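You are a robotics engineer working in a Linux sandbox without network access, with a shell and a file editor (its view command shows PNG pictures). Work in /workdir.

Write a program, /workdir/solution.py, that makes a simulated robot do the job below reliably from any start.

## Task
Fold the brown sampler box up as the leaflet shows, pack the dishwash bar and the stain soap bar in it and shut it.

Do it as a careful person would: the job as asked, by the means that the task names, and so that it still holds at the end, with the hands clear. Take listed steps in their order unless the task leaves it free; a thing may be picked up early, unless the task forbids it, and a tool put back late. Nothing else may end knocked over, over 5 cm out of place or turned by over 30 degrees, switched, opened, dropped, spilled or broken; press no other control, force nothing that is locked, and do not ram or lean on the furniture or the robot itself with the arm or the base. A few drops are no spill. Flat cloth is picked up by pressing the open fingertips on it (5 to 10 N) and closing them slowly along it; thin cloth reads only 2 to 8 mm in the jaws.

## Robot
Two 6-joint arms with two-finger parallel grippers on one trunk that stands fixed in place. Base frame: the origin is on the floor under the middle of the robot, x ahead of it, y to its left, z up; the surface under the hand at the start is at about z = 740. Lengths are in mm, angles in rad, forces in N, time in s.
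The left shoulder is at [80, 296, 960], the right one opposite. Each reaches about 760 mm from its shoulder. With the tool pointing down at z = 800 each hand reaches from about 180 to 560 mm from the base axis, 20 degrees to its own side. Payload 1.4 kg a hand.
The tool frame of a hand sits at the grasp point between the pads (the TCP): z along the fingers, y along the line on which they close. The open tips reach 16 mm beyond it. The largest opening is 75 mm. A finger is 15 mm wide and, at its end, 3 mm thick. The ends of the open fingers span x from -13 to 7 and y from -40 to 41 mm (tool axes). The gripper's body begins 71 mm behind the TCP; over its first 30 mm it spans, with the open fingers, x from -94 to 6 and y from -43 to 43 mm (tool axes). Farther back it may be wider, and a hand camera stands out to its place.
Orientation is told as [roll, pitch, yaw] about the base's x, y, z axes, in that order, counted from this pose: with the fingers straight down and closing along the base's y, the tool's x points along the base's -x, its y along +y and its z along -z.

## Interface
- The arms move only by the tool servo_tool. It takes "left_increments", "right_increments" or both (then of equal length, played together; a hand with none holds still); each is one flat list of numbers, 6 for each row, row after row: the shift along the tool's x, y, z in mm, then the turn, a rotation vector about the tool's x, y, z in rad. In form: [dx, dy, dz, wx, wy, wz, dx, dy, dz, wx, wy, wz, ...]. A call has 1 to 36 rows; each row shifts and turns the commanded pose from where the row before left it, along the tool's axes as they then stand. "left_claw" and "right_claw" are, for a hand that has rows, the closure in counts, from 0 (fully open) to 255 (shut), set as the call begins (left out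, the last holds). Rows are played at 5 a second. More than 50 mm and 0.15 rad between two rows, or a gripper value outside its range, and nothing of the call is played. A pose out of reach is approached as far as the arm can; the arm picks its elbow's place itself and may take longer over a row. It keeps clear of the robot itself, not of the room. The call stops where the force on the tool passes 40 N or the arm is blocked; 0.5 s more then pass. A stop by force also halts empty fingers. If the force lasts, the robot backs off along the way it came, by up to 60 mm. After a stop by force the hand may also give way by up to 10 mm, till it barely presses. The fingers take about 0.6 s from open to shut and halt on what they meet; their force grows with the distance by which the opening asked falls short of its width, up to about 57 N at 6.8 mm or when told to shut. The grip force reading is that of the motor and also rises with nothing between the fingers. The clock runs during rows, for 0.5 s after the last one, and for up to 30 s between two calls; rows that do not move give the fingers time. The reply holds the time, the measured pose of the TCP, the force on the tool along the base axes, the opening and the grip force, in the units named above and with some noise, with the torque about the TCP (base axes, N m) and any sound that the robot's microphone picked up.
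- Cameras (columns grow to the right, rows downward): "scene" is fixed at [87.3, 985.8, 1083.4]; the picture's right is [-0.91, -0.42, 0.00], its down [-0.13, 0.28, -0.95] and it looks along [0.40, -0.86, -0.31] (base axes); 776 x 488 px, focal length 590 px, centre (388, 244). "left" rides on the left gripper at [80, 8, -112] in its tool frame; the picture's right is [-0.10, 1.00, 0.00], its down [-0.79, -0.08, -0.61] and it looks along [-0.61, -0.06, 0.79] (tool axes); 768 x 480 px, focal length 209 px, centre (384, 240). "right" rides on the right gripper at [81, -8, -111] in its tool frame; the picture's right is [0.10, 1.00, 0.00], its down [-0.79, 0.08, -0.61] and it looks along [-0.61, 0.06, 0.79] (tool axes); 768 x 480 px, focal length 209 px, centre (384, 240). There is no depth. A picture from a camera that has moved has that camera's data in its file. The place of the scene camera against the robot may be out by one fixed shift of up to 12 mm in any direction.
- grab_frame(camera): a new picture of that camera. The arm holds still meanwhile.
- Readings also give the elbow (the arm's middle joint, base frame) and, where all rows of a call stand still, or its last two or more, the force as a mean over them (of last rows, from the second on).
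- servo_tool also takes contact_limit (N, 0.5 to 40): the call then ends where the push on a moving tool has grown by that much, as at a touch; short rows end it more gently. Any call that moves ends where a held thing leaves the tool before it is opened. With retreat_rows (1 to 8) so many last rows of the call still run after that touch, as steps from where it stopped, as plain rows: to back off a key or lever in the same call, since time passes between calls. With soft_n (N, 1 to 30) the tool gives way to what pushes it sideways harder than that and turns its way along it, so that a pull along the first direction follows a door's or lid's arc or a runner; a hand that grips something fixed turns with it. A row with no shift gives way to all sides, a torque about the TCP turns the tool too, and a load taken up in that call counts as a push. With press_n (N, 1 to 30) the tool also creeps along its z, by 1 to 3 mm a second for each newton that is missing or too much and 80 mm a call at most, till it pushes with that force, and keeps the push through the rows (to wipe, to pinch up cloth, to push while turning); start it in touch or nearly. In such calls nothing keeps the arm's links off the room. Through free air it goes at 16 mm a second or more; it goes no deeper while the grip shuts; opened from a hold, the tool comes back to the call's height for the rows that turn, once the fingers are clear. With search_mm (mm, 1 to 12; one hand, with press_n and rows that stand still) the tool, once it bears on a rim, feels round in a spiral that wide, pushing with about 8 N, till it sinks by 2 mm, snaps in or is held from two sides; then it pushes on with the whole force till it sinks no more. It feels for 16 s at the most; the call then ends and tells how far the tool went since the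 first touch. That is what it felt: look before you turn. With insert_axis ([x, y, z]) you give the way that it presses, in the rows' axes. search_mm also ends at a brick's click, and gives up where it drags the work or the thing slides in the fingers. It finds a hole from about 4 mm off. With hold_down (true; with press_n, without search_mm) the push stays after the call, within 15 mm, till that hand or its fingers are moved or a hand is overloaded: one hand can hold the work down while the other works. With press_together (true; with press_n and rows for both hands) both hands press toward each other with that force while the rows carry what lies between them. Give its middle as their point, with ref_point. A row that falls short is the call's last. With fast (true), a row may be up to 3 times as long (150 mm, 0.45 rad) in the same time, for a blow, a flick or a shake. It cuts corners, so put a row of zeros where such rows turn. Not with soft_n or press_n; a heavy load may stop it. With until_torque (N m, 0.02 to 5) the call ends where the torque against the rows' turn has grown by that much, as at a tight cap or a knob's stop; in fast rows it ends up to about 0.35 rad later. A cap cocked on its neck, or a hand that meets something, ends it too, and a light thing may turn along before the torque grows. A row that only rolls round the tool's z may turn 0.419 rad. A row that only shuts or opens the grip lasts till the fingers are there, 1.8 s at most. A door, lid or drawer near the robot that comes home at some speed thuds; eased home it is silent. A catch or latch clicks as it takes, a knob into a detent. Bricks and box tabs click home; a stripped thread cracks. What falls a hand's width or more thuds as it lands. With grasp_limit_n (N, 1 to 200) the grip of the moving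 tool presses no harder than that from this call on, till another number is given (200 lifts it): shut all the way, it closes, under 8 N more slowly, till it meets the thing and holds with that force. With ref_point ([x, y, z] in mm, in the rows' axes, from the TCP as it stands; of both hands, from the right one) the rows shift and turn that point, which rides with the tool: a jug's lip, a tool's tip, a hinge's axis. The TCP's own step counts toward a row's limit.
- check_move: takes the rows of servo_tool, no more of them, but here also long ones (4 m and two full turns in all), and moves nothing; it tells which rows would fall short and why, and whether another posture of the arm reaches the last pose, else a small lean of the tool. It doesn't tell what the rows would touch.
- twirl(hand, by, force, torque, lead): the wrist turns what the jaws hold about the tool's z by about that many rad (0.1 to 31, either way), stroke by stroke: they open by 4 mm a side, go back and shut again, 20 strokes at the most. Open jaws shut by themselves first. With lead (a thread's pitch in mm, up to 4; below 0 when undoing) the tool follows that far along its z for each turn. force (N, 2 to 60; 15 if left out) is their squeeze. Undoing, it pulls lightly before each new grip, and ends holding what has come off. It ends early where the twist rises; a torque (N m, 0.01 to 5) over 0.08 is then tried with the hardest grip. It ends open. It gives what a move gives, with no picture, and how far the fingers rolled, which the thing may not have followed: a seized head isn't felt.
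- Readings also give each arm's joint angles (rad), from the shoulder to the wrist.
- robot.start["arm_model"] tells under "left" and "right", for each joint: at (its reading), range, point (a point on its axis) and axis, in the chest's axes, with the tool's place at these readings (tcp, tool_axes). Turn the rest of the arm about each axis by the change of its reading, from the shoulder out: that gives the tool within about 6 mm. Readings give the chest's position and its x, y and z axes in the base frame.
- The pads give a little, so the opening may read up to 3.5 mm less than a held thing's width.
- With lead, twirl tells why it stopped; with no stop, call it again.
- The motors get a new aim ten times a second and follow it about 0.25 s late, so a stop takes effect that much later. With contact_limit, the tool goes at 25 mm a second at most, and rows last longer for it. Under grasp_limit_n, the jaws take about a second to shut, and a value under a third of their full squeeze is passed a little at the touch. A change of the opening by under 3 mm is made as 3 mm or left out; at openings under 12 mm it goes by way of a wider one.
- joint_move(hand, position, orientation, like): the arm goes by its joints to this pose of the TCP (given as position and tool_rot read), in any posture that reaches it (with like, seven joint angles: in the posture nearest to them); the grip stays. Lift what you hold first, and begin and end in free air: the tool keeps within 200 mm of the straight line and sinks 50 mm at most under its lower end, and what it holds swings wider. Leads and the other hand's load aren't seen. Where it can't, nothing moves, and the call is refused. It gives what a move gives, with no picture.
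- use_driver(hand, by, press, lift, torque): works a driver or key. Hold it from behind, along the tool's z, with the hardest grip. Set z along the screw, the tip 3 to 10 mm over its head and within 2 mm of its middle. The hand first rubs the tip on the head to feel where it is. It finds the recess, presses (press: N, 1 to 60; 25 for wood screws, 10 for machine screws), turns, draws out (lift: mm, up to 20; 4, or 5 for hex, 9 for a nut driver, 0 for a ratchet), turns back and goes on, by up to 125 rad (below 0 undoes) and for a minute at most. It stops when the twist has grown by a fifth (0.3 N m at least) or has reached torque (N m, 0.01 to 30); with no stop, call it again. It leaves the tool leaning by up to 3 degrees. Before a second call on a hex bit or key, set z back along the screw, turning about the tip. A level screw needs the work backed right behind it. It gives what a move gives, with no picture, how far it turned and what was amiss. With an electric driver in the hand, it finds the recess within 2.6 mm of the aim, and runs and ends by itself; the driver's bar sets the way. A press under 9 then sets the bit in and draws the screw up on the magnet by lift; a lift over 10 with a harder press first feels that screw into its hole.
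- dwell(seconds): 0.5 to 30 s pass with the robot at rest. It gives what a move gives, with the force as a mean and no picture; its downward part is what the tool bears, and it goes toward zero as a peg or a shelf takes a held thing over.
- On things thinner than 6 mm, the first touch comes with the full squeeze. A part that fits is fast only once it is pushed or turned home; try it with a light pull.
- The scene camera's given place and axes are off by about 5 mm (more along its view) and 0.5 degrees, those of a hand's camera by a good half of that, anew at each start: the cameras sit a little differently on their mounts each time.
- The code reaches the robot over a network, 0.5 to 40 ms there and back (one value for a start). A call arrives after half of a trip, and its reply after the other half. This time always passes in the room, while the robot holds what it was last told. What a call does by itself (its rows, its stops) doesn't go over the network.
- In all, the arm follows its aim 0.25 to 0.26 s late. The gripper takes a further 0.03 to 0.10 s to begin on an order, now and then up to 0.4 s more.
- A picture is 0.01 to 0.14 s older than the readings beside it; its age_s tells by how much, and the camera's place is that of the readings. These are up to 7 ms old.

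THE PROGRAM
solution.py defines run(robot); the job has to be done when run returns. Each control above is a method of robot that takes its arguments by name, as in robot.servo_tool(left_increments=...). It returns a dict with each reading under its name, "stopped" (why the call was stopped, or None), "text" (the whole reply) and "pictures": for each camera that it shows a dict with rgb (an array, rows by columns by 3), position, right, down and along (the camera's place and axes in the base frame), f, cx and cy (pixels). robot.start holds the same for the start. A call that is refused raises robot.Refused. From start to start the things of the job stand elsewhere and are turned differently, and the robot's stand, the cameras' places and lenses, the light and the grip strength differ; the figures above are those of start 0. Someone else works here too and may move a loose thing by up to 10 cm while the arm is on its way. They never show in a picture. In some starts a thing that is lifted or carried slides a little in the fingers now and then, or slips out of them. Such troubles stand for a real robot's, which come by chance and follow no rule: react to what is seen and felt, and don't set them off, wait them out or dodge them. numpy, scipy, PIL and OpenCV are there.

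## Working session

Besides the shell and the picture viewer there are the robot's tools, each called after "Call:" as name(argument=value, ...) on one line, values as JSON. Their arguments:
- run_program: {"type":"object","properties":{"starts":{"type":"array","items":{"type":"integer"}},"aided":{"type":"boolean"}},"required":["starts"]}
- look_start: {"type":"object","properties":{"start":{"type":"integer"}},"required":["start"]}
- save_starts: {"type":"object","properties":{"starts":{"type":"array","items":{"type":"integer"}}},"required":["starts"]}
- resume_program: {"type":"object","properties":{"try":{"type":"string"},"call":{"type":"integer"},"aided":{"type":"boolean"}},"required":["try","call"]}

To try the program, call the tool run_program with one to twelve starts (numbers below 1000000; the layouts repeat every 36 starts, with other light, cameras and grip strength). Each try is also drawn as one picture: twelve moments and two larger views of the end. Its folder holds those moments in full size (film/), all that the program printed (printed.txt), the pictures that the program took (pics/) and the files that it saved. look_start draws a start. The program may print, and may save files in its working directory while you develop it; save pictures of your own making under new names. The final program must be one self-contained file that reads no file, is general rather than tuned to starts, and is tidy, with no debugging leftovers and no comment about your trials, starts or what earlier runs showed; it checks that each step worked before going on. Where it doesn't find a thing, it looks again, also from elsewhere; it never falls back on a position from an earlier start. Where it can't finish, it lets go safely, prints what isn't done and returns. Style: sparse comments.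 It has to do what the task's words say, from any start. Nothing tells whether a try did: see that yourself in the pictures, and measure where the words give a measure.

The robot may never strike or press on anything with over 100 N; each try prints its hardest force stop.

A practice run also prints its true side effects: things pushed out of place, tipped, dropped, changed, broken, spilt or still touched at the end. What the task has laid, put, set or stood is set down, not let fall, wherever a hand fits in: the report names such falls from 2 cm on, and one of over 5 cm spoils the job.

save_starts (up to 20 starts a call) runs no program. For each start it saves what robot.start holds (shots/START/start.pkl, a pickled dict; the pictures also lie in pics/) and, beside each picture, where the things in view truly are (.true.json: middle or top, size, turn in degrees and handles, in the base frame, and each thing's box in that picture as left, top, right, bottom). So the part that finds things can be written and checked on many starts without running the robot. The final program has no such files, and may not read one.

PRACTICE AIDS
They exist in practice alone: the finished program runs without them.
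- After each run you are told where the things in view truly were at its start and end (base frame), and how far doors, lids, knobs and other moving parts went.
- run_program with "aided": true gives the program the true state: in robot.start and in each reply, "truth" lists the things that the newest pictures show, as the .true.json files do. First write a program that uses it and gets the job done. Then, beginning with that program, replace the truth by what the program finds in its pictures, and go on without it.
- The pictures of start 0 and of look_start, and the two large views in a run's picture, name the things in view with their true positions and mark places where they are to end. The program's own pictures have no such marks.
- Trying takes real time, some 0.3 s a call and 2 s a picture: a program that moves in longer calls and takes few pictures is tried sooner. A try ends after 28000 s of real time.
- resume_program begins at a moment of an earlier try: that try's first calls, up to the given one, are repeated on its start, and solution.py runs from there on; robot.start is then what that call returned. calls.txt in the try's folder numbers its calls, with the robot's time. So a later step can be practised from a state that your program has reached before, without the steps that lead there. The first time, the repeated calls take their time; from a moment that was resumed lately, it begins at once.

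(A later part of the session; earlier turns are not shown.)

```bash
cd /workdir && cat src/4_job.py dev/tail.py dev/m1.py dev/last.sh dev/vis.py
```

```text
# ---------------------------------------------------------------- the job

# fingertip x, y and height, roll, and tilts about x and y
FIRST_VIEWS = [(330, 320, 210, 0, 0, 0), (370, 240, 170, 45, -15, -15), (340, 80, 190, 0, 0, 0),
               (380, 160, 150, -45, 15, -20)]
LEFT_VIEWS = [(370, 240, 90, -90, 35, -35), (370, 240, 90, -90, -35, -35), (450, 330, 90, -90, -35, 0),
              (290, 60, 90, 0, 0, 25), (370, 240, 90, 45, -35, 25), (370, 60, 90, 45, 35, -35),
              (370, 240, 90, 90, 35, -35)]
RIGHT_VIEWS = [(330, -20, 170, 0, 0, 0), (290, -200, 90, -45, 35, 25), (370, 40, 170, -90, 35, 25),
               (370, 40, 90, 0, 35, -35), (370, -110, 90, 45, 35, -35), (450, 40, 170, 90, 0, -35),
               (290, -20, 90, 90, 35, 25)]
MIDDLE = np.array([0, 68, 0])


def view_pose(x, y, z, roll=0, about_x=0, about_y=0):
    return at([x, y, TABLE + z], rot(U, about_x) @ rot(V, about_y) @ rot(Z, roll) @ down())


class Flap:
    """A panel that is taken by its free edge."""

    def __init__(self, name, hinge, length, camera_side):
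        self.name, self.hinge, self.length = name, np.array([*hinge, 0.0]), length
        self.out = PANELS[name][2]
        self.axis, self.upright = np.cross(self.out, Z), down(camera_side)
        self.outer = np.sign(self.upright[:, 1] @ self.out)

    def tool(self, B, x, z, roll=0, width=0):
        """A fingertip x outside the hinge and z over the table: the outer, or with a negative
        width the inner one."""
        point = tip(self.outer, width)
        return B @ at(self.hinge + self.out * x + Z * z, rot(self.axis, roll) @ self.upright, point)


class Bench:
    """What is known of the box and the table, and the means to look and to shift things."""

    def __init__(self, robot):
        self.rig = Rig(robot)
        self.left, self.right = self.rig.left, self.rig.right
        self.state = np.r_[430, 150, np.zeros(15)]
        self.prior, self.spread = self.state, np.r_[30, 30, 10, np.full(14, 2.0)]
        self.views, self.sightings, self.places = [], [], np.zeros((0, 3))
        self.edge, self.room = 0, None

    @property
    def B(self):
        return frame(*self.state[:3])

    def angle(self, name):
        return self.state[2 + NAMES.index(name)]

    def believe(self, state):
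        self.state = state
        top = max(apply(T, poly)[:, 2].max() for T, poly in zip(panels(state), OUTLINE))
        self.rig.clear = max(110, top - TABLE + 40)

    def expect(self, angles=(), B=None):
        """The box was touched: set what is likely now, as {hinge: (angle, spread)}."""
        self.prior, self.spread = self.state.copy(), np.r_[30, 30, 10, np.full(14, 3.0)]
        if B is not None:
            self.prior[:3] = *B[:2, 3], np.degrees(np.arctan2(B[1, 0], B[0, 0]))
        for name, value in dict(angles).items():
            k = 2 + NAMES.index(name)
            self.prior[k], self.spread[k] = value
        self.views = []
        self.believe(self.prior.copy())

    def snap(self, arm, T):
        arm.travel(T, 75, settle=0)
        return View(arm, self.rig.picture(arm))

    def fit(self, reach):
        for view in self.views:
            view.camera = view.expected()
        turns = np.arange(-reach, reach + 1, 20) / 6
        state = locate(self.views, self.prior, turns, reach)
        prior = np.r_[state[:3], self.prior[3:]]
        for radii in ((8, 6, 4), (5, 3, 2.5, 2.5)):
            state = scan(self.views, state, prior, self.spread)
            state, _ = refine(self.views, state, prior, self.spread, radii)
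        return state, min(agreement(view, state) for view in self.views)

    def look(self, arm, *poses):
        """Update the box from pictures at poses given in its frame."""
        B = self.B
        self.views = [self.snap(arm, B @ T) for T in poses]
        state, quality = self.fit(60)
        for attempt in range(2):
            if quality > .85:
                break
            self.views = [self.snap(arm, T) for T in self.overview(arm, attempt)]
            self.spread[3:] = np.maximum(self.spread[3:], 12 * attempt)
            state, quality = self.fit(240)
        if quality < .75:
            raise Failed('the box could not be made out')
        self.believe(state)

    def overview(self, arm, attempt=0):
        x, z = np.clip(self.state[0] - 20, 300, 380), self.rig.clear + 50
        if arm is self.left:
            y = np.clip(self.state[1], 0, 200)
            return [view_pose(x, y + 230, z), view_pose(x, y + 100, z, 0, 0, -15 * attempt)]
        y = np.clip(self.state[1], -50, 70)
        return [view_pose(x, y - 200, z), view_pose(x, y - 100, z, 0, 0, -15 * attempt)]

    def look_over(self, arm):
        self.look(arm, *[inv(self.B) @ T for T in self.overview(arm)])

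    def park(self, arm):
        arm.travel(view_pose(300, 360 if arm is self.left else -260, self.rig.clear + 30), settle=0)

    def study(self, arm, poses):
        """Pictures of the flat blank from many sides show how the arm's readings are off."""
        views = []
        for numbers in poses:
            views.append(self.snap(arm, view_pose(*numbers)))
            view, best = views[-1], (70, None)
            known = any(epoch == len(self.places) - 1 for _, epoch, _, _ in self.sightings)
            for turn in (0, 180)[:2 - known]:
                view.camera = view.expected()
                turns = np.arange(-12, 13, 4) if known else np.arange(-90, 90, 6)
                state = locate([view], self.state, turn + turns, 150 if known else 500)
                found = sight_flat(view, state)
                if view.inliers > best[0]:
                    best = view.inliers, found, state
            if best[1]:
                if not known:
                    self.places[-1] = best[2][:3]
                self.sightings.append((view, len(self.places) - 1, *best[1]))
                calibrate([self.left, self.right], self.sightings, self.places)
                self.believe(np.r_[self.places[-1], np.zeros(14)])
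        for view in views:
            view.camera = view.expected()
        return views

    def survey(self):
        """Find the blank, the table's front edge, and how much room there is at each spot."""
        self.park(self.right)
        self.places = np.vstack([self.places, self.state[:3]])
        views = self.study(self.left, FIRST_VIEWS)
        if len(self.sightings) < 3:
            views += self.study(self.left, LEFT_VIEWS)
        if len(self.sightings) < 2:
            raise Failed('the blank was not found')
        table = np.max([view.lookup(view.table, GRID) for view in views], 0) > .5
        cells = GRID.reshape(-1, 3)
        blank = np.isfinite(first_hit(panels(self.state), Z * 1e7, cells)).reshape(table.shape)
        blank = cv2.dilate(blank.astype('u1'), np.ones((7, 7))) > 0
        span = slice(60, 280)
        share = table[:, span].sum(1) / (~blank[:, span]).sum(1)
        self.edge = GRID[np.argmax(share > .6), 0, 0]
        free = table | blank | (GRID[..., 0] < self.edge + 12)
        free = cv2.morphologyEx(free.astype('u1'), cv2.MORPH_CLOSE, np.ones((4, 4)))
        free[np.linalg.norm(GRID[..., :2], axis=2) < 110] = 0
        self.room = cv2.distanceTransform(free, cv2.DIST_L2, 3) * CELL

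    def room_at(self, points):
        cells = np.round((points[:, :2] - GRID[0, 0, :2]) / CELL).astype(int)
        return self.room[tuple(np.clip(cells, 0, np.array(self.room.shape) - 1).T)]

    def route(self, target):
        """Box frames that lead to the target and keep the blank off everything else."""
        a, b = (np.r_[apply(frame(*p), MIDDLE)[:2], p[2]] for p in (self.state[:3], target))
        short = wrap(b[2] - a[2])
        options = [[a, np.r_[b[:2], a[2] + short]]]
        for turn in [short] + [short - 360 * np.sign(short)] * int(abs(short) > 135):
            options += [[a, np.r_[x, y, a[2]], np.r_[x, y, a[2] + turn], np.r_[b[:2], a[2] + turn]]
                        for x in np.arange(max(270, self.edge + 70), self.edge + 210, 20)
                        for y in range(120, 380, 40)]
        F = panels(np.r_[0, 0, 0, self.state[3:]])
        outline = np.array([apply(F[k], p) for k, p in zip(EDGE_PANEL[::2], EDGE_POINT[::2])])
        best = np.inf, None
        for corners in options:
            way = [p + (q - p) * t for p, q in zip(corners, corners[1:])
                   for t in np.linspace(0, 1, int(np.linalg.norm((q - p) * [1, 1, 4]) / 30) + 2)[1:]]
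            way = [frame(*p) @ pose(-MIDDLE) for p in way]
            cost = sum(1 + max(0, 30 - self.room_at(apply(T, outline)).min()) ** 2 / 20 for T in way)
            if cost < best[0]:
                best = cost, way
        return best[1]

    def purchase(self, way):
        """Where two fingertips best press on the box to take it far along the way."""
        spots = [(0, 0)]
        if abs(self.state[3:]).max() < 8:
            spots += [(u, v) for u in (-35, 0, 35) for v in (-100, -40, 68, 140, 230)]
            spots += [(u, v) for u in (-95, 95) for v in (-30, 30)]
        best = np.inf, None, 0
        for u, v in spots:
            for roll in range(0, 360, 15):
                G, n, strain = at([u, v, 3], rot(Z, roll) @ down()), 0, 0
                for B in [self.B] + way:
                    T = B @ G
                    d = T[:2, 3] - self.left.points[0, :2]
                    wrist = abs(wrap(np.degrees(np.arctan2(-T[1, 0], -T[0, 0]) - np.arctan2(d[1], d[0]))))
                    on_table = T[0, 3] - 38 * abs(T[0, 1]) > self.edge + 10
                    if not (on_table and T[0, 3] > 245 and np.linalg.norm(d) < 455 and wrist < 108):
                        break
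                    n, strain = n + 1, max(strain, wrist)
                cost = -1000 * n + np.hypot(u, v - MIDDLE[1]) + strain / 2
                if cost < best[0]:
                    best = cost, G, n - 1
        return best[1:]

    def bring(self, target, tolerance=10):
        """Drag the box over the table under two fingertips."""
        for _ in range(6):
            if np.linalg.norm([*(self.state[:2] - target[:2]), 3 * wrap(self.state[2] - target[2])]) < tolerance:
                return
            way = self.route(target)
            G, n = self.purchase(way)
            if n < 1:
                break
            self.left.press(self.B @ G, 11, 75)
            for part in (way[:1], way[1:n]):
                if part:
                    self.left.move([B @ G for B in part], push=-11 * Z, step=14)
            self.left.move(self.left.goal, off=self.left.lag(), n=2)
            self.left.rise(60)
            self.expect(B=way[n - 1])
            self.look_over(self.left)
        raise Failed('the box could not be brought within reach')

    def touch(self, arm, u, v):
        """Press on the floor panel to learn the fingertips' true height."""
        arm.press(self.B @ at([u, v, 3], down()), 12, 40)
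        arm.sag += TABLE + 2.5 - apply(arm.true(), tip())[2]
        arm.rise(40)

    def prepare(self):
        self.survey()
        y = 130
        while y < 260 and self.room_at(np.array([(x, y - 225) for x in range(280, 580, 8)])).min() < 5:
            y += 20
        self.bring((max(365, self.edge + 170), y, 0), 25)
        self.places = np.vstack([self.places, self.state[:3]])
        self.study(self.left, LEFT_VIEWS)
        self.touch(self.left, -40, 50)
        self.park(self.left)
        self.study(self.right, RIGHT_VIEWS)
        if sum(view.arm is self.right for view, *_ in self.sightings) < 3:
            raise Failed('the right hand could not see the blank')
        self.touch(self.right, -40, -160)

    def seek_bar(self, name):
        """Look for a bar on the table, then again from right above it."""
        allowed = (abs(GRID[..., 0] - self.edge - 230) < 230) & (abs(GRID[..., 1] + 130) < 340)
        for numbers in ((400, -260, 190, 0, 0, -15), (330, -120, 190), (330, -350, 190)):
            place = find_bar([self.snap(self.right, view_pose(*numbers))], name, allowed)
            if place is not None:
                x = min(place[0] + 10, 440)
                T = view_pose(x, min(place[1], -60), 110, 0, 0, -max(0, place[0] - x) / 7)
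                near = np.linalg.norm(GRID[..., :2] - place[:2], axis=2) < 150
                place = find_bar([self.snap(self.right, T)], name, allowed & near)
            if place is not None:
                return place
        raise Failed(f'the {name} was not found')

    def tidy_bars(self):
        """Drag the bars out of the blank's way and to where they can be gripped."""
        shoulder = self.right.points[0, :2]
        for _ in range(6):
            places = [self.seek_bar(name) for name in BARS]
            amiss = [apply(frame(*p), BAR)[:, 1].max() > -185 or np.linalg.norm(p[:2] - shoulder) > 440
                     or p[0] < 260 for p in places]
            if not any(amiss):
                return
            k = amiss.index(True)
            place, other = places[k], places[1 - k]
            spots = GRID[::3, ::3, :2].reshape(-1, 2)
            spots = spots[(spots[:, 0] > max(280, self.edge + 60)) & (abs(spots[:, 1] + 330) < 70)
                          & (np.linalg.norm(spots - shoulder, axis=1) < 415)]
            ways = place[:2] + (spots - place[:2]) * np.linspace(.3, 1, 8)[:, None, None]
            crowding = np.maximum(0, 120 - np.linalg.norm(ways - other[:2], axis=2).min(0))
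            spot = spots[np.argmin(np.linalg.norm(spots - place[:2], axis=1) + 10 * crowding)]
            self.drag_bar(place[:2], spot)

    def drag_bar(self, start, end):
        d = start - self.right.points[0, :2]
        out = np.r_[unit(d), 0]
        R = rot(np.cross(out, Z), np.interp(np.linalg.norm(d), [400, 600], [0, 45])) @ down(-out)
        self.right.press(at([*start, TABLE + 18], R), 8, 20)
        self.right.move(at([*end, TABLE + 18], R), push=-8 * Z, step=14)
        self.right.move(self.right.goal, off=self.right.lag(), n=2)
        self.right.rise(50)


# ================================================================ development harness
import pickle, sys, time, traceback
np.set_printoptions(precision=1, suppress=True, linewidth=250)
LONG = {n: n for n in NAMES}
LONG.update({'right wing': 'right lid wing', 'left wing': 'left lid wing'})
SHORT = 'RS LS RB LB RF LF FW TOP IN BK LID RW LW FL'.split()


class Proxy:
    def __init__(s, robot):
        s.r, s.start, s.calls, s.truth, s.t, s.npic = robot, robot.start, 0, {}, 0, 0
        s.note(robot.start)

    def note(s, r):
        t = r.get('truth') or []
        s.truth.update({k['name'].replace('brown sampler box', '').strip(): k for k in (t['things'] if isinstance(t, dict) else t)})
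        s.t = r.get('time_s', s.t)
        if r.get('stopped'): print('  STOP', s.calls, r['stopped'][8:70], where())
        elif 'short by' in r.get('text', ''): print('  SHORT', s.calls, where(), [l[:90] for l in r['text'].split('\n') if 'short by' in l])
        if 'heard' in r.get('text', ''): print('  ', r['text'][r['text'].index('heard'):].split('\n')[0], where())
        return r

    def servo_tool(s, **k): s.calls += 1; return s.note(s.r.servo_tool(**k))
    def dwell(s, **k): s.calls += 1; return s.note(s.r.dwell(**k))
    def grab_frame(s, **k): s.calls += 1; s.npic += 1; return s.note(s.r.grab_frame(**k))

    def state(s):
        if '' not in s.truth: return None
        b = s.truth['']
        return np.r_[b['centre'][:2], b['yaw'], [s.truth.get(LONG[n], {}).get('now', 0) for n in NAMES[1:]]]


def where():
    fs = [f for f in traceback.extract_stack() if f.filename.endswith(('solution.py', 'prog.py')) and f.name not in ('where', 'note', 'servo_tool', 'play', 'move', 'run', 'inner', 'main', 'look_', 'stay', 'dev_run', 'attempt', '<lambda>', 'look', 'snap')]
    return '>'.join(f.name for f in fs[-2:]) + f':{fs[-1].lineno}' if fs else ''


def gauge(job):
    return getattr(job, 'G', np.eye(4))


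def true_state(job):
    s = job.rig.robot.state()
    if s is None: return None
    B = gauge(job) @ frame(*s[:3])
    return np.r_[B[:2, 3], np.degrees(np.arctan2(B[1, 0], B[0, 0])), s[3:]]


def slim(v):
    return dict(arm=v.arm.name, q=v.q, errors=v.arm.errors.copy(), call=v.call)


def hook(cls, name):
    def deco(f):
        old = getattr(cls, name)
        def inner(*a, **k): return f(old, *a, **k)
        setattr(cls, name, inner)
    return deco


LOG = []
USE_TRUTH = False


@hook(View, '__init__')
def _(old, self, arm, picture):
    old(self, arm, picture); self.call = arm.rig.robot.calls


View.__getstate__ = lambda s: {k: v for k, v in s.__dict__.items() if not (isinstance(v, np.ndarray) and v.size > 1000)}
Rig.__getstate__ = lambda s: {**s.__dict__, 'robot': None, 'reply': {k: v for k, v in s.reply.items() if k != 'pictures'}}


@hook(Bench, 'study')
def _(old, job, arm, poses):
    n = len(job.sightings); views = old(job, arm, poses); s = job.rig.robot.state()
    m = np.array([gap(frame(*job.places[e]) @ loc, v.expected()) for v, e, loc, _ in job.sightings if v.arm is arm] or [np.zeros(6)])
    if s is not None: job.G = job.B @ inv(frame(*s[:3]))
    print(f'study {arm.name[0]} t{job.rig.robot.t:.0f}', [int(v.inliers) for v, *_ in job.sightings[n:]], 'rms', np.sqrt((m ** 2).mean(0)) * np.repeat([1, 57], 3), job.state[:3], '' if s is None else s[:3])
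    LOG.append(dict(kind='study', views=[slim(v) for v in views], truth=s, state=job.state.copy()))
    return views


@hook(Bench, 'survey')
def _(old, job):
    old(job); print('edge', job.edge); cv2.imwrite('room.png', np.clip(job.room * 4, 0, 255).astype('u1'))


@hook(Bench, 'touch')
def _(old, job, arm, *a):
    old(job, arm, *a); print('sag', arm.name[0], round(arm.sag, 1))


@hook(Bench, 'seek_bar')
def _(old, job, name):
    p = old(job, name); t = job.rig.robot.truth.get(name)
    e = t and np.r_[p[:2] - apply(gauge(job), t['centre'])[:2], wrap(2 * (p[2] - t['yaw'] - np.degrees(gauge(job)[1, 0]))) / 2]
    print('bar', name[:4], p, 'err', e, 'c', job.rig.robot.calls); return p


@hook(Bench, 'fit')
def _(old, job, reach):
    prior, spread = job.prior.copy(), job.spread.copy()
    state, quality = old(job, reach); t = true_state(job)
    LOG.append(dict(kind='fit', views=[slim(v) for v in job.views], truth=t, state=state.copy(), prior=prior, spread=spread, reach=reach, where=where(), quality=quality))
    txt = f'L{len(LOG) - 1} c{job.rig.robot.calls} t{job.rig.robot.t:.0f} {where().split(":")[0].replace(">fit", "")} q{quality:.2f} {np.round(state[:3]).astype(int)} '
    if t is None:
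        txt += ' '.join(f'{n}{a:.0f}' for n, a, sp in zip(SHORT, state[3:], spread[3:]) if sp > 4)
    else:
        e = state - t; e[2] = wrap(e[2])
        txt += f'e{e[:3]} ' + ' '.join(f'{n}{a:.0f}({d:+.0f})' for n, a, d, sp in zip(SHORT, t[3:], e[3:], spread[3:]) if sp > 4 or abs(d) > 5)
    print(txt)
    return (t, 1) if USE_TRUTH and t is not None else (state, quality)


def mark(job, tag):
    p = job.rig.robot
    print(f'MARK {tag} c{p.calls} t{p.t:.0f} pics{p.npic} real{time.time() - T0:.0f} cpu{time.process_time():.0f}')
    pickle.dump((p.calls, p.t, p.truth, job), open(f'mark_{tag}.pkl', 'wb'))


def dev_run(robot, main, resume=None):
    global T0
    T0 = time.time(); sys.stdout = open('out.txt', 'w', buffering=1); p = Proxy(robot)
    if resume:
        p.calls, p.t, truth, job = pickle.load(open(f'/workdir/runs/{resume}.pkl', 'rb')); p.truth = {**truth, **p.truth}; job.rig.robot = p
    else:
        job = Job(p)
    try:
        main(job)
    except Exception:
        print(traceback.format_exc()[-700:])
    finally:
        mark(job, 'end'); pickle.dump(LOG, open('log.pkl', 'wb'))


Job = Bench
def main(job):
    job.prepare(); mark(job, 'prepared'); job.tidy_bars()
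def run(robot): dev_run(robot, main)
cat $(ls -d /workdir/runs/* | tail -${1:-1} | head -1)/out.txt | sed 's/ tip//; s/\.0,/,/g; s/\.0\]/]/g; s/  */ /g' | cut -c1-${2:-170}
import sys,json,pickle,time; sys.path.insert(0,'/workdir/dev')
from prog import *
np.set_printoptions(precision=1,suppress=True,linewidth=200)
def overlay(v,state,rad=3,sc=1):
    im=np.clip(v.rgb*1.1,0,255).astype('u1'); im=cv2.resize(im,None,fx=sc,fy=sc,interpolation=cv2.INTER_CUBIC)
    k,P,n,miss,w=v.match(panels(state),rad)
    for xy,m,ww in zip(v.pixels(P),miss,w):
        cv2.circle(im,tuple(np.round((xy+.5)*sc-.5).astype(int)),1,(0,0,255) if ww==0 else (0,255,0) if abs(m)<1 else (255,0,0),-1)
    return im
def sheet(ims,cols,path='/workdir/dev/v.png'):
    ims=ims+[ims[0]*0]*(-len(ims)%cols); cv2.imwrite(path,np.vstack([np.hstack(ims[i:i+cols]) for i in range(0,len(ims),cols)])[...,::-1])
class Fake:
    def __init__(s,st): s.start=st
```

```bash
cd /workdir && cat dev/ops2.py dev/ops3.py
```

```text
from ctl import *
from ops import up,press,leave,drag,wrap,counts
LONG=dict(sideR='right side',sideL='left side',bearR='right back ear',bearL='left back ear',fearR='right front ear',fearL='left front ear',front='front wall',top='wall top',inner='inner wall',back='back wall',lid='lid',wingR='right lid wing',wingL='left lid wing',flap='lid flap')
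rad=np.radians
def ang(R,n): return things(R.r)[LONG[n]]['now']
def about(c,A,d): return pose(c,np.eye(3))@pose([0,0,0],rot(A,d))@pose(-np.array(c),np.eye(3))
class Flap:
    def __init__(s,name,hinge,out,L): s.name=name; s.hinge=np.array([*hinge,0.]); s.out=np.array(out,float); s.L=L; s.ax=np.cross(s.out,Z)
    def tool(s,B,sg,x,z,d,w,outer=True,lean=0):
        """pose with a finger's tip x outside the hinge, z over the table, rolled by d"""
        M=rot(s.out,lean)@aim(-Z,sg*s.ax); side=np.sign(M[:,1]@s.out)*(1 if outer else -1)
        return B@at(s.hinge+s.out*x+Z*z,rot(s.ax,d)@M,tip(side,w))
FL=dict(sideR=Flap('sideR',(86.5,10),U,58.5),sideL=Flap('sideL',(-86.5,10),-U,58.5),inner=Flap('inner',(-35,-146.4),-V,57),flap=Flap('flap',(0,292.6),V,50),wingR=Flap('wingR',(82,232),U,51.3),wingL=Flap('wingL',(-82,232),-U,51.3))
def pinch(R,h,f,sg,deg=34,N=19,F=13,Hh=2,bias=30):
    B=R.box(); O=B[:3,:3]@f.out; a0=ang(R,f.name); t0=-2.3; u0=69-f.L*np.cos(rad(a0))
    P=lambda z,d=t0:f.tool(B,sg,-u0,z,d,75,False); s=-np.sign(P(0)[:3,1]@O)
    R.mv(h,[P(55),P(11+f.L*np.sin(rad(a0)))],claw=0); R.settle(h)
    R.mv(h,P(1),step=6); R.here(h)
    R.mv(h,R.goal[h],F=-Z*N,p=tip(s,bias),n=2)
    R.mv(h,R.goal[h],off=R.off[h],hold=4,claw=255,grip=F)
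    w=R.r[h+'_gripper_width']; G=R.true(h); c=app(G,tip(s,w+6)); A=B[:3,:3]@f.ax; R.here(h)
    Q=lambda d:about(c,A,d)@G
    R.mv(h,Q(8),F=-Z*N-O*Hh,p=tip(s,w),n=2)
    R.mv(h,[Q(d) for d in np.linspace(8,deg,5)[1:]],F=-Z*N-O*Hh*2,p=tip(s,w),turn=.14); a=ang(R,f.name)
    R.mv(h,up(Q(deg*.6),4),F=-Z*1); R.mv(h,up(Q(deg*.5),10),claw=0,n=2); R.mv(h,P(45,0))
    print(f'pinch {f.name} {a0:.0f}>{a:.0f} set {ang(R,f.name):.1f}',R.box()[:2,3]-B[:2,3])
    return ang(R,f.name)
def grab(R,h,f,sg,k=15,mode=0,z0=2.5,lean=0):
    B=R.box(); s=rad(ang(R,f.name)); e=f.L*np.array([np.cos(s),np.sin(s)])+[0,1.5]; K=rad(k); z0=max(z0,e[1]-30)
    w=min(75,(e[1]-z0)/(np.tan(K)+np.tan(s))/np.cos(K)+24); x0=e[0]-(e[1]-z0)*np.tan(K)
    P=lambda x,z,w:f.tool(B,sg,x,z,-k,w,lean=lean)
    R.mv(h,[P(e[0]+7,e[1]+30,w),P(e[0]+7,z0+6,w)],claw=counts(w),grip=200); R.settle(h)
    R.mv(h,[P(e[0]+5,z0,w),P(x0-2,z0,w)],n=2); R.settle(h,1); R.rep('under',h)
    r=max(20,f.L-(e[1]-z0)/np.cos(K)-4); a=np.pi/2-K; end=r*np.array([np.cos(a),np.sin(a)])
    if mode==0:
        R.mv(h,P(x0-2,z0,w*.5),claw=255,n=2,hold=2); R.rep('bite',h)
    if mode==2:
        R.mv(h,R.goal[h],claw=255,off=R.off[h],hold=2); R.rep('bite',h)
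    R.mv(h,P(*end,3),n=5,claw=255,hold=1); R.rep('risen',h)
    return B,r
def bend(R,h,f,sg,B,r,a):
    T=R.goal[h]; a0=90+np.degrees(np.arcsin(T[:3,2]@B[:3,:3]@f.out))
    R.mv(h,[f.tool(B,sg,r*np.cos(rad(t)),1.5+r*np.sin(rad(t)),t-90,0) for t in np.linspace(a0,a,int(abs(a-a0)/7)+2)[1:]]); R.rep('bent',h)
def mock(**k):
    from mock import Sim
    global REAL; REAL=False
    S=Sim(**k); R=Ctl(S,{h:np.zeros(18) for h in H})
    def box():
        B=S.body('base'); return pose([*B[:2,3],740],rot(Z,np.degrees(np.arctan2(B[1,0],B[0,0]))))
    R.box=box; return S,R

def _one(a):
    import io,contextlib
    o=io.StringIO()
    with contextlib.redirect_stdout(o): r=_fn(*a)
    return str(r)+('!' if 'STOP' in o.getvalue() else '')+('u' if 'unreach' in o.getvalue() or 'SHORT' in o.getvalue() else '')
def monte(fn,cases,seeds=4):
    import multiprocessing as mp
    global _fn; _fn=fn
    with mp.Pool(2) as p:
        res=p.map(_one,[(sd,*c) for c in cases for sd in range(1,seeds+1)],1)
    for i,c in enumerate(cases): print(c,' | '.join(res[i*seeds:(i+1)*seeds]))
def frame(x,y,yaw): return pose([x,y,738 if REAL else 740],rot(Z,yaw))
REAL=True
def carry(R,h,B0,B1,dz=3):
    L=np.linalg.inv(B0)@R.goal[h]; R.mv(h,[up(R.goal[h],dz),up(B1@L,dz),B1@L],step=20); return B1
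def release(R,h,w=40):
    R.mv(h,R.goal[h],claw=counts(w),n=2); T=R.goal[h]; R.mv(h,pose(T[:3,3]-T[:3,2]*50,T[:3,:3]))
def hold(R,h,sv,v,N=20,u=0,tilt=35,w=75):
    T=R.box()@at([u,v,3],rot(U,-tilt*sv)@aim(-Z,sv*V),np.array([7,0,16.]))
    R.mv(h,[up(T,90),up(T,8)],claw=counts(w),grip=200); R.settle(h,1); R.mv(h,up(T,-2),step=5); R.here(h); R.mv(h,R.goal[h],F=[0,0,-N],n=2); R.rep('hold',h)
def ear(R,h,su,sv,tilt=38,r=47,w=56,last=155,lead=5,e1=105,z0=12,z1=34):
    M=rot(U,-tilt*sv)@aim(-Z,sv*V); s=np.sign(M[:,1]@U*su); n_=('bear' if sv>0 else 'fear')+'LR'[su>0]
    def P(f,e,w,z,gap=-lead,r=r):
        rel=np.array([[x,f*y,-k] for k,xs,t in ((0,(7,-8),3),(30,(7,-32),11.5)) for x in xs for y in (0,t)])@M.T
        t=rad(e); d=sv*V*np.cos(t)-su*U*np.sin(t); n=su*U*np.cos(t)+sv*V*np.sin(t)
        k=rel@n; wt=np.exp(-(k-k.min())/3); c=wt@rel/wt.sum()
        return B@at(hg+d*(r-c@d)+n*(1.5+gap-k.min())+Z*z,M,tip(f,w))
    hg=np.array([su*87.5,sv*78.2,0])
    B=R.box(); e0=ang(R,n_)
    if e0<40:
        R.mv(h,[P(s,e0,w,80,12,30),P(s,e0,w,z0,12,30)],claw=counts(w),grip=200); R.settle(h,1)
        es=np.linspace(e0+15,e1,7); R.mv(h,[P(s,e,w,z) for e,z in zip(es,np.linspace(z0,z1,7))],n=1); R.rep('ear1',h)
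        R.mv(h,[P(s,75,w,z1),P(s,50,w,z1,6),P(s,50,w,80,6)],n=2); R.rep('off',h)
        B=R.box(); e0=ang(R,n_)
    R.mv(h,[P(-s,e0,w,80,10),P(-s,e0,w,z0,10)],claw=counts(w),grip=200); R.settle(h,1)
    R.mv(h,[P(-s,e,w,z) for e,z in zip(np.linspace(e0+10,last,7),np.linspace(z0,z1-4,7))],n=1); R.rep('ear2',h)
    C=B@at(hg-sv*V*34-su*U*1.5+Z*(z1-4),M,tip())
    R.mv(h,[C],claw=255,grip=25,n=3,hold=2); R.rep('squeeze',h); a=ang(R,n_)
    R.mv(h,[P(-s,e,w,z1,g) for e,g in ((140,0),(115,0),(90,6))]+[P(-s,90,w,80,6)],claw=counts(w),n=2); R.rep('off',h)
    return f'{a:.0f}>{ang(R,n_):.0f}'
def clamp(R,h,su,sv,v=48,z=30,tilt=35):
    a=rad(ang(R,'side'+'LR'[su>0])); B=R.box()
    T=B@at([su*(86.5+40*np.cos(a)),sv*v,z],rot(U,-tilt*sv)@aim(-Z,sv*V),tip())
    R.mv(h,[up(T,65),up(T,0)],claw=counts(40),grip=200); R.settle(h,1); R.mv(h,T,off=R.off[h],claw=255,hold=2); R.rep('clamp',h); return B
def unclamp(R,h):
    R.here(h); R.mv(h,R.goal[h],claw=counts(40),n=2); R.mv(h,up(R.goal[h],75))
def curl(phi,psi,c,off=1.5):
    a=rad([phi,phi+psi/2,phi+psi]); p=np.array([58.2,6.7,c])
    return np.array([0,-81.5-p@np.cos(a)-off*np.sin(a[2]),1.5+p@np.sin(a)-off*np.cos(a[2])])
def shot(R):
    if not REAL: R.robot.snap()
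LIM=np.array([.022,.028,.024,.18,.16,.05])
def firm(R,h,Ts,**k):
    for T in Ts:
        lag=R.lag(h); R.mv(h,T,off=lag/max(1,(abs(lag)/LIM).max()),**k)
def rollover(R,h,t0=58,r=50,c=40,lead=3,zs=18,u=-20,mid=(95,115,135,155)):
    M=aim(-Z,-U); s=-np.sign(M[:,1]@V)
    P=lambda v,z,t,w:B@at([u,v-81.5,z],rot(U,t)@M,tip(s,w))
    arc=lambda a,r,d=1.5:(-r*np.cos(rad(a))-d*np.sin(rad(a)),1.5+r*np.sin(rad(a))-d*np.cos(rad(a)))
    for k in range(2):
        B=R.box(); phi=ang(R,'front')
        e=curl(phi,ang(R,'top')+ang(R,'inner'),61); v0=min(e[1]+81.5,-60*np.cos(rad(phi)))-10
        if phi>18: break
        R.mv(h,[P(v0,80,35,0),P(v0,14,35,0)],claw=255,grip=200); R.settle(h,1)
        firm(R,h,[[P(-62,14,35,0),P(*arc(25,60),35,0)],[P(*arc(a,60),35,0) for a in (40,55,68)]],n=2); R.rep('lift',h)
        R.mv(h,[P(*arc(45,66),35,0),P(v0,50,35,0)]); R.rep('lifted',h)
    v,z=arc(phi,50,9); z=max(z,5)
    R.mv(h,[P(v0-8,70,45,75),P(v0-8,z,45,75)],claw=0,grip=200); R.settle(h,1); shot(R)
    W=[P(*arc(a,rr),t,75) for a,rr,t in zip(np.linspace(phi+8,90+lead,6),np.linspace(46,r,6),np.linspace(48,t0,6))]
    firm(R,h,[[P(v,z,45,75)]+W[:2],W[2:4],W[4:],W[-1]],n=1); R.rep('upright',h); shot(R)
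    for psi in mid:
        b=rad(180-psi)/2; w=2*c*np.sin(b)+7*np.cos(b)
        firm(R,h,[P(-1.5,min(r,61-c*(psi-40)/100),np.degrees(b),w)],claw=counts(w),n=3); R.rep(f'v{psi}',h); shot(R)
    R.mv(h,P(-1.5,zs,0,9),claw=255,n=3,hold=2); R.rep('squeeze',h); shot(R)
    R.here(h); R.mv(h,R.goal[h],claw=counts(40),n=2); R.mv(h,up(R.goal[h],70)); R.rep('off',h); shot(R)
    return ' '.join(f'{ang(R,n):.0f}' for n in ('front','top','inner'))
def bear(R,h,F):
    R.here(h); R.mv(h,R.goal[h],F=R.box()[:3,:3]@np.array(F,float),n=2); R.rep('bear',h)
PARK=dict(left=lambda:at([300,290,900],aim(-Z,V)),right=lambda:at([300,-220,900],aim(-Z,-V)))
def park(R,h):
    R.here(h); T=R.goal[h]; R.mv(h,[up(T,max(0,880-T[2,3])),PARK[h]()],step=45)
def crease(R,h,f,sg,a,B1=None,dwell=3,need=16,deg=34):
    for k in range(4):
        if ang(R,f.name)>need: break
        pinch(R,h,f,sg,deg=deg)
    B,r=grab(R,h,f,sg,k=8)
    if B1 is not None: B=carry(R,h,B,B1)
    bend(R,h,f,sg,B,r,a); R.robot.dwell(seconds=dwell); bend(R,h,f,sg,B,r,88); release(R,h); R.rep('creased',h)
def ears(R,su,B1):
    B=clamp(R,'left',su,1); carry(R,'left',B,B1); R.settle('left'); bear(R,'left',[0,0,-8]); ear(R,'right',su,-1)
    clamp(R,'right',su,-1); bear(R,'right',[0,0,-8]); unclamp(R,'left'); ear(R,'left',su,1); unclamp(R,'right')
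from ops2 import *
def pin(R,h,v,N=8,u=0):
    T=R.box()@at([u,v,3],aim(-Z,np.sign(v)*V),tip())
    R.mv(h,[up(T,100),up(T,8)],claw=0,grip=200,step=45); R.settle(h,1); R.mv(h,up(T,-2),step=5); R.here(h); R.mv(h,R.goal[h],F=[0,0,-N],n=2); R.rep('pin',h)
def ear(R,h,su,sv,tilt=38,r=47,w=56,last=140,lead=1,e1=100,z0=14,z1=30,dwell=3):
    M=rot(U,-tilt*sv)@aim(-Z,sv*V); s=np.sign(M[:,1]@U*su); n_=('bear' if sv>0 else 'fear')+'LR'[su>0]
    def P(f,e,w,z,gap=-lead,r=r):
        rel=np.array([[x,f*y,-k] for k,xs,t in ((0,(7,-8),3),(30,(7,-32),11.5)) for x in xs for y in (0,t)])@M.T
        t=rad(e); d=sv*V*np.cos(t)-su*U*np.sin(t); n=su*U*np.cos(t)+sv*V*np.sin(t)
        k=rel@n; wt=np.exp(-(k-k.min())/3); c=wt@rel/wt.sum()
        return B@at(hg+d*(r-c@d)+n*(1.5+gap-k.min())+Z*z,M,tip(f,w))
    hg=np.array([su*87.5,sv*78.2,0])
    B=R.box(); e0=ang(R,n_)
    if e0<40:
        R.mv(h,[P(s,e0,w,80,12,30),P(s,e0,w,z0,12,30)],claw=counts(w),grip=200); R.settle(h,1)
        es=np.linspace(e0+15,e1,7); R.mv(h,[P(s,e,w,z) for e,z in zip(es,np.linspace(z0,z1,7))],n=1); R.rep('ear1',h)
        R.mv(h,[P(s,75,w,z1),P(s,50,w,z1,6),P(s,50,w,80,6)],n=2); R.rep('off',h)
        B=R.box(); e0=ang(R,n_)
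    R.mv(h,[P(-s,e0,w,80,10),P(-s,e0,w,z0,10)],claw=counts(w),grip=200); R.settle(h,1)
    R.mv(h,[P(-s,e,w,z) for e,z in zip(np.linspace(e0+10,last,7),np.linspace(z0,z1,7))],n=1); R.rep('ear2',h)
    C=B@at(hg-sv*V*36-su*U*2.5+Z*z1,M,tip())
    R.mv(h,[C],claw=255,n=2,hold=dwell); R.rep('squeeze',h); a=ang(R,n_)
    R.mv(h,[P(-s,e,w,z1,g) for e,g in ((140,0),(115,0),(90,8))]+[P(-s,90,w,80,8)],claw=counts(w),n=2); R.rep('off',h)
    return f'{a:.0f}>{ang(R,n_):.0f}'
def shift(R,h,B1,N=8):
    B=R.box(); R.here(h); T=B1@np.linalg.inv(B)@R.goal[h]; R.mv(h,T,F=[0,0,-N],step=12); R.mv(h,T,off=R.lag(h),n=1); R.rep('shift',h)
def allears(R,x=(350,365),y=50):
    for hh,h,sv,v in (('right','left',1,-170),('left','right',-1,190)):
        pin(R,hh,v)
        for su,xc in zip((1,-1),x):
            shift(R,hh,frame(xc,y,0)); ear(R,h,su,sv)
        leave(R,hh)
def chain(phi,tau,psi,c):
    a=rad([phi,phi+tau,phi+tau+psi]); p=np.array([58.2,6.7,c])
    return np.array([0,-81.5-p@np.cos(a),1.5+p@np.sin(a)])
def front(R,h='right',hh='left',B1=None,a=122,u=-10):
    f=FL['inner']
    for k in range(6):
        if ang(R,f.name)>15: break
        pinch(R,h,f,1,deg=30)
    B,r=grab(R,h,f,1,k=15); B=carry(R,h,B,B1); bend(R,h,f,1,B,r,a); R.robot.dwell(seconds=3); bend(R,h,f,1,B,r,80)
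    hold(R,hh,1,25,N=12); B=R.box(); M=aim(-Z,-U)
    P=lambda phi,psi:B@at(chain(phi,0,psi,r)+U*f.hinge[0],rot(-U,phi+psi-90)@M,tip())
    R.mv(h,[P(p,s) for p,s in zip(np.linspace(8,62,7),np.linspace(76,48,7))],hold=3); R.rep('lift',h)
    R.mv(h,[P(p,55) for p in (52,43,33)]); release(R,h,30); R.rep('lifted',h); shot(R)
def rollover(R,h,t0=55,r=48,c=40,lead=1,zs=22,u=-20,mid=(90,112,135,155)):
    M=aim(-Z,-U); s=-np.sign(M[:,1]@V); B=R.box(); phi=ang(R,'front')
    P=lambda v,z,t,w:B@at([u,v-81.5,z],rot(U,t)@M,tip(s,w))
    arc=lambda a,r,d=1.5:(-r*np.cos(rad(a))-d*np.sin(rad(a)),1.5+r*np.sin(rad(a))-d*np.cos(rad(a)))
    e=chain(phi,ang(R,'top'),ang(R,'inner'),61); v0=min(e[1]+81.5,-65*np.cos(rad(phi)))-10
    v,z=arc(phi,50,9); z=max(z,8)
    R.mv(h,[P(v0-8,70,45,75),P(v0-8,z,45,75)],claw=0,grip=200); R.settle(h,1); shot(R)
    W=[P(*arc(a,rr),t,75) for a,rr,t in zip(np.linspace(phi+8,90+lead,6),np.linspace(46,r,6),np.linspace(48,t0,6))]
    R.mv(h,[P(v,z,45,75)]+W,n=1); R.settle(h,1); R.rep('upright',h); shot(R)
    for psi in mid:
        b=rad(180-psi)/2; w=2*c*np.sin(b)+5*np.cos(b)
        R.mv(h,P(-.5,min(r,66-c*(psi-35)/110),np.degrees(b),w),claw=counts(w),n=3,off=R.off[h]); R.rep(f'v{psi}',h); shot(R)
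    R.mv(h,P(-1.5,zs,0,9),claw=255,n=3,hold=2); R.rep('squeeze',h); shot(R)
    R.here(h); R.mv(h,R.goal[h],claw=counts(40),n=2); R.mv(h,up(R.goal[h],70)); R.rep('off',h); shot(R)
    return ' '.join(f'{ang(R,n):.0f}' for n in ('front','top','inner'))
def overbend(R,h,f,sg,B,r,a,a1=125,r1=42,w=34,dwell=3):
    bend(R,h,f,sg,B,r,a1)
    P=lambda t,r,d,w:f.tool(B,sg,r*np.cos(rad(t))+1.5*np.sin(rad(t)),1.5+r*np.sin(rad(t))-1.5*np.cos(rad(t)),d,w)
    R.mv(h,P(a1,r,a1-90,w),claw=counts(w),n=2)
    W=[P(*x,w) for x in zip(np.linspace(a1,a,7),np.linspace(r,r1,7),np.linspace(a1-90,12,7))]
    R.mv(h,W[1:]); R.settle(h,1); R.rep('flat',h); shot(R); R.robot.dwell(seconds=dwell)
    R.mv(h,[P(t,r1,min(12,t-90),w) for t in np.linspace(a,88,7)[1:]]); R.mv(h,up(R.goal[h],50)); R.rep('off',h)
def nudge(R,h,f,sg,a):
    B=R.box(); a0=ang(R,f.name); w=40
    P=lambda t,z:f.tool(B,sg,48*np.cos(rad(t))+(w/2 if t==a0 else 1.5 if t>a0 else w-1.5),z,0,w)
    R.mv(h,[P(a0,80),P(a0,45)],claw=counts(w)); R.mv(h,P(a,45),step=6,hold=2); R.rep('nudge',h); R.mv(h,P(a0,45),step=6); R.mv(h,P(a0,80)); R.rep('nudged',h)
def pin(R,h,v,N=16,u=0,w=60):
    T=R.box()@at([u,v,3],aim(-Z,-U),tip())
    R.mv(h,[up(T,100),up(T,8)],claw=counts(w),grip=200,step=45); R.settle(h,1); R.mv(h,up(T,-2),step=5); R.here(h); R.mv(h,R.goal[h],F=[0,0,-N],n=2); R.rep('pin',h)
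def overbend(R,h,f,sg,a,r=44,w=36,dwell=5,d=-3):
    B=R.box()
    P=lambda t,r=r:f.tool(B,sg,r*np.cos(rad(t))+1.5*np.sin(rad(t)),1.5+r*np.sin(rad(t))-1.5*np.cos(rad(t)),d,w)
    R.mv(h,P(90),claw=counts(w),n=2)
    R.mv(h,[P(t) for t in np.linspace(90,150,6)[1:]]); R.rep('150',h)
    R.mv(h,[P(t) for t in np.linspace(150,a,4)[1:]]); R.settle(h,2); R.rep('flat',h); shot(R); R.r=R.robot.dwell(seconds=dwell); R.rep('dwelt',h)
    R.mv(h,[P(t) for t in np.linspace(a,85,8)[1:]]); R.mv(h,up(R.goal[h],45)); R.rep('off',h)
def clamp(R,h,su,sv,v=38,z=38,tilt=40):
    a=rad(ang(R,'side'+'LR'[su>0])); B=R.box()
    T=B@at([su*(86.5+45*np.cos(a)),sv*v,z],rot(U,-tilt*sv)@aim(-Z,sv*V),tip())
    R.mv(h,[up(T,55),up(T,0)],claw=counts(34),grip=200); R.settle(h,1); R.mv(h,T,off=R.off[h],claw=255,hold=2); R.rep('clamp',h)
    return B@pose([su*45*np.cos(a),0,0],np.eye(3))
def unclamp(R,h,su):
    R.here(h); T=R.goal[h]; O=R.box()[:3,0]*su; mvd=lambda d,z:pose(T[:3,3]-O*d+Z*z,T[:3,:3])
    R.mv(h,[mvd(13,0),mvd(19,0)],claw=counts(30),n=2); R.mv(h,[mvd(8,0),mvd(8,60)]); R.rep('unclamp',h)
def ears(R,su,B1):
    B=clamp(R,'right',su,-1); carry(R,'right',B,B1); R.settle('right'); bear(R,'right',[0,0,-6]); ear(R,'left',su,1)
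    clamp(R,'left',su,1); bear(R,'left',[0,0,-6]); unclamp(R,'right',su); ear(R,'right',su,-1); unclamp(R,'left',su)
def front(R,h='right',hh='left',B1=None,top=80,ps=15):
    f=FL['inner']
    for k in range(6):
        if ang(R,f.name)>14: break
        pinch(R,h,f,1,deg=30)
    B,r=grab(R,h,f,1,k=15); B=carry(R,h,B,B1); R.settle(h,1)
    hold(R,hh,1,25,N=14); B=R.box(); M=aim(-Z,-U)
    P=lambda phi,psi:B@at(chain(phi,0,psi,r)+U*f.hinge[0],rot(-U,phi+psi-90)@M,tip())
    R.mv(h,[P(p,s) for p,s in zip(np.linspace(8,top,8),np.linspace(70,ps,8))],hold=3); R.rep('lift',h)
    R.mv(h,[P(p,s) for p,s in ((68,22),(56,30),(44,36))]); release(R,h,30); R.rep('lifted',h); shot(R)
def rollover(R,h,t0=42,c=38,u=-15,t1=6):
    M=aim(-Z,-U); s=np.sign(M[:,1]@V); B=R.box(); phi,tau,psi=(ang(R,n) for n in ('front','top','inner')); w=(c+2)/np.cos(rad(t0))
    def P(phi,tau,psi,t=t0,w=w,gap=0):
        a=rad(phi+tau+psi); n=np.array([0,-np.sin(a),-np.cos(a)])
        return B@at(chain(phi,tau,psi,c)+U*u+n*(1.5+gap),rot(U,t)@M,tip(s,w+2))
    T=P(phi,tau,psi,gap=18); R.mv(h,[up(T,50),T],claw=counts(w),grip=200); R.settle(h,1); shot(R)
    R.mv(h,[P(p,tau,q) for p,q in zip(np.linspace(phi,91,6),np.linspace(psi,psi+12,6))]); R.rep('upright',h); shot(R)
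    R.mv(h,[P(91,tau,q) for q in np.linspace(psi+12,90,5)[1:]]); R.settle(h,1); R.rep('over',h); shot(R)
    for tau,psi,t in ((5,108,34),(25,110,24),(55,100,14)):
        e=chain(90,tau,psi,c); a=rad(90+tau+psi); w=(e[1]-1.5*np.sin(a)+83)/np.cos(rad(t))-1
        R.mv(h,P(90.5,tau,psi,t,w),claw=counts(w),n=3,off=R.off[h]); R.rep(f'v{tau+psi}',h); shot(R)
    R.mv(h,B@at([u,-78,22],rot(U,t1)@M,tip()),claw=255,n=3,hold=2); R.rep('squeeze',h); shot(R)
    R.here(h); R.mv(h,R.goal[h],claw=counts(36),n=2); R.mv(h,up(R.goal[h],70)); R.rep('off',h); shot(R)
    return ' '.join(f'{ang(R,n):.0f}' for n in ('front','top','inner'))
```

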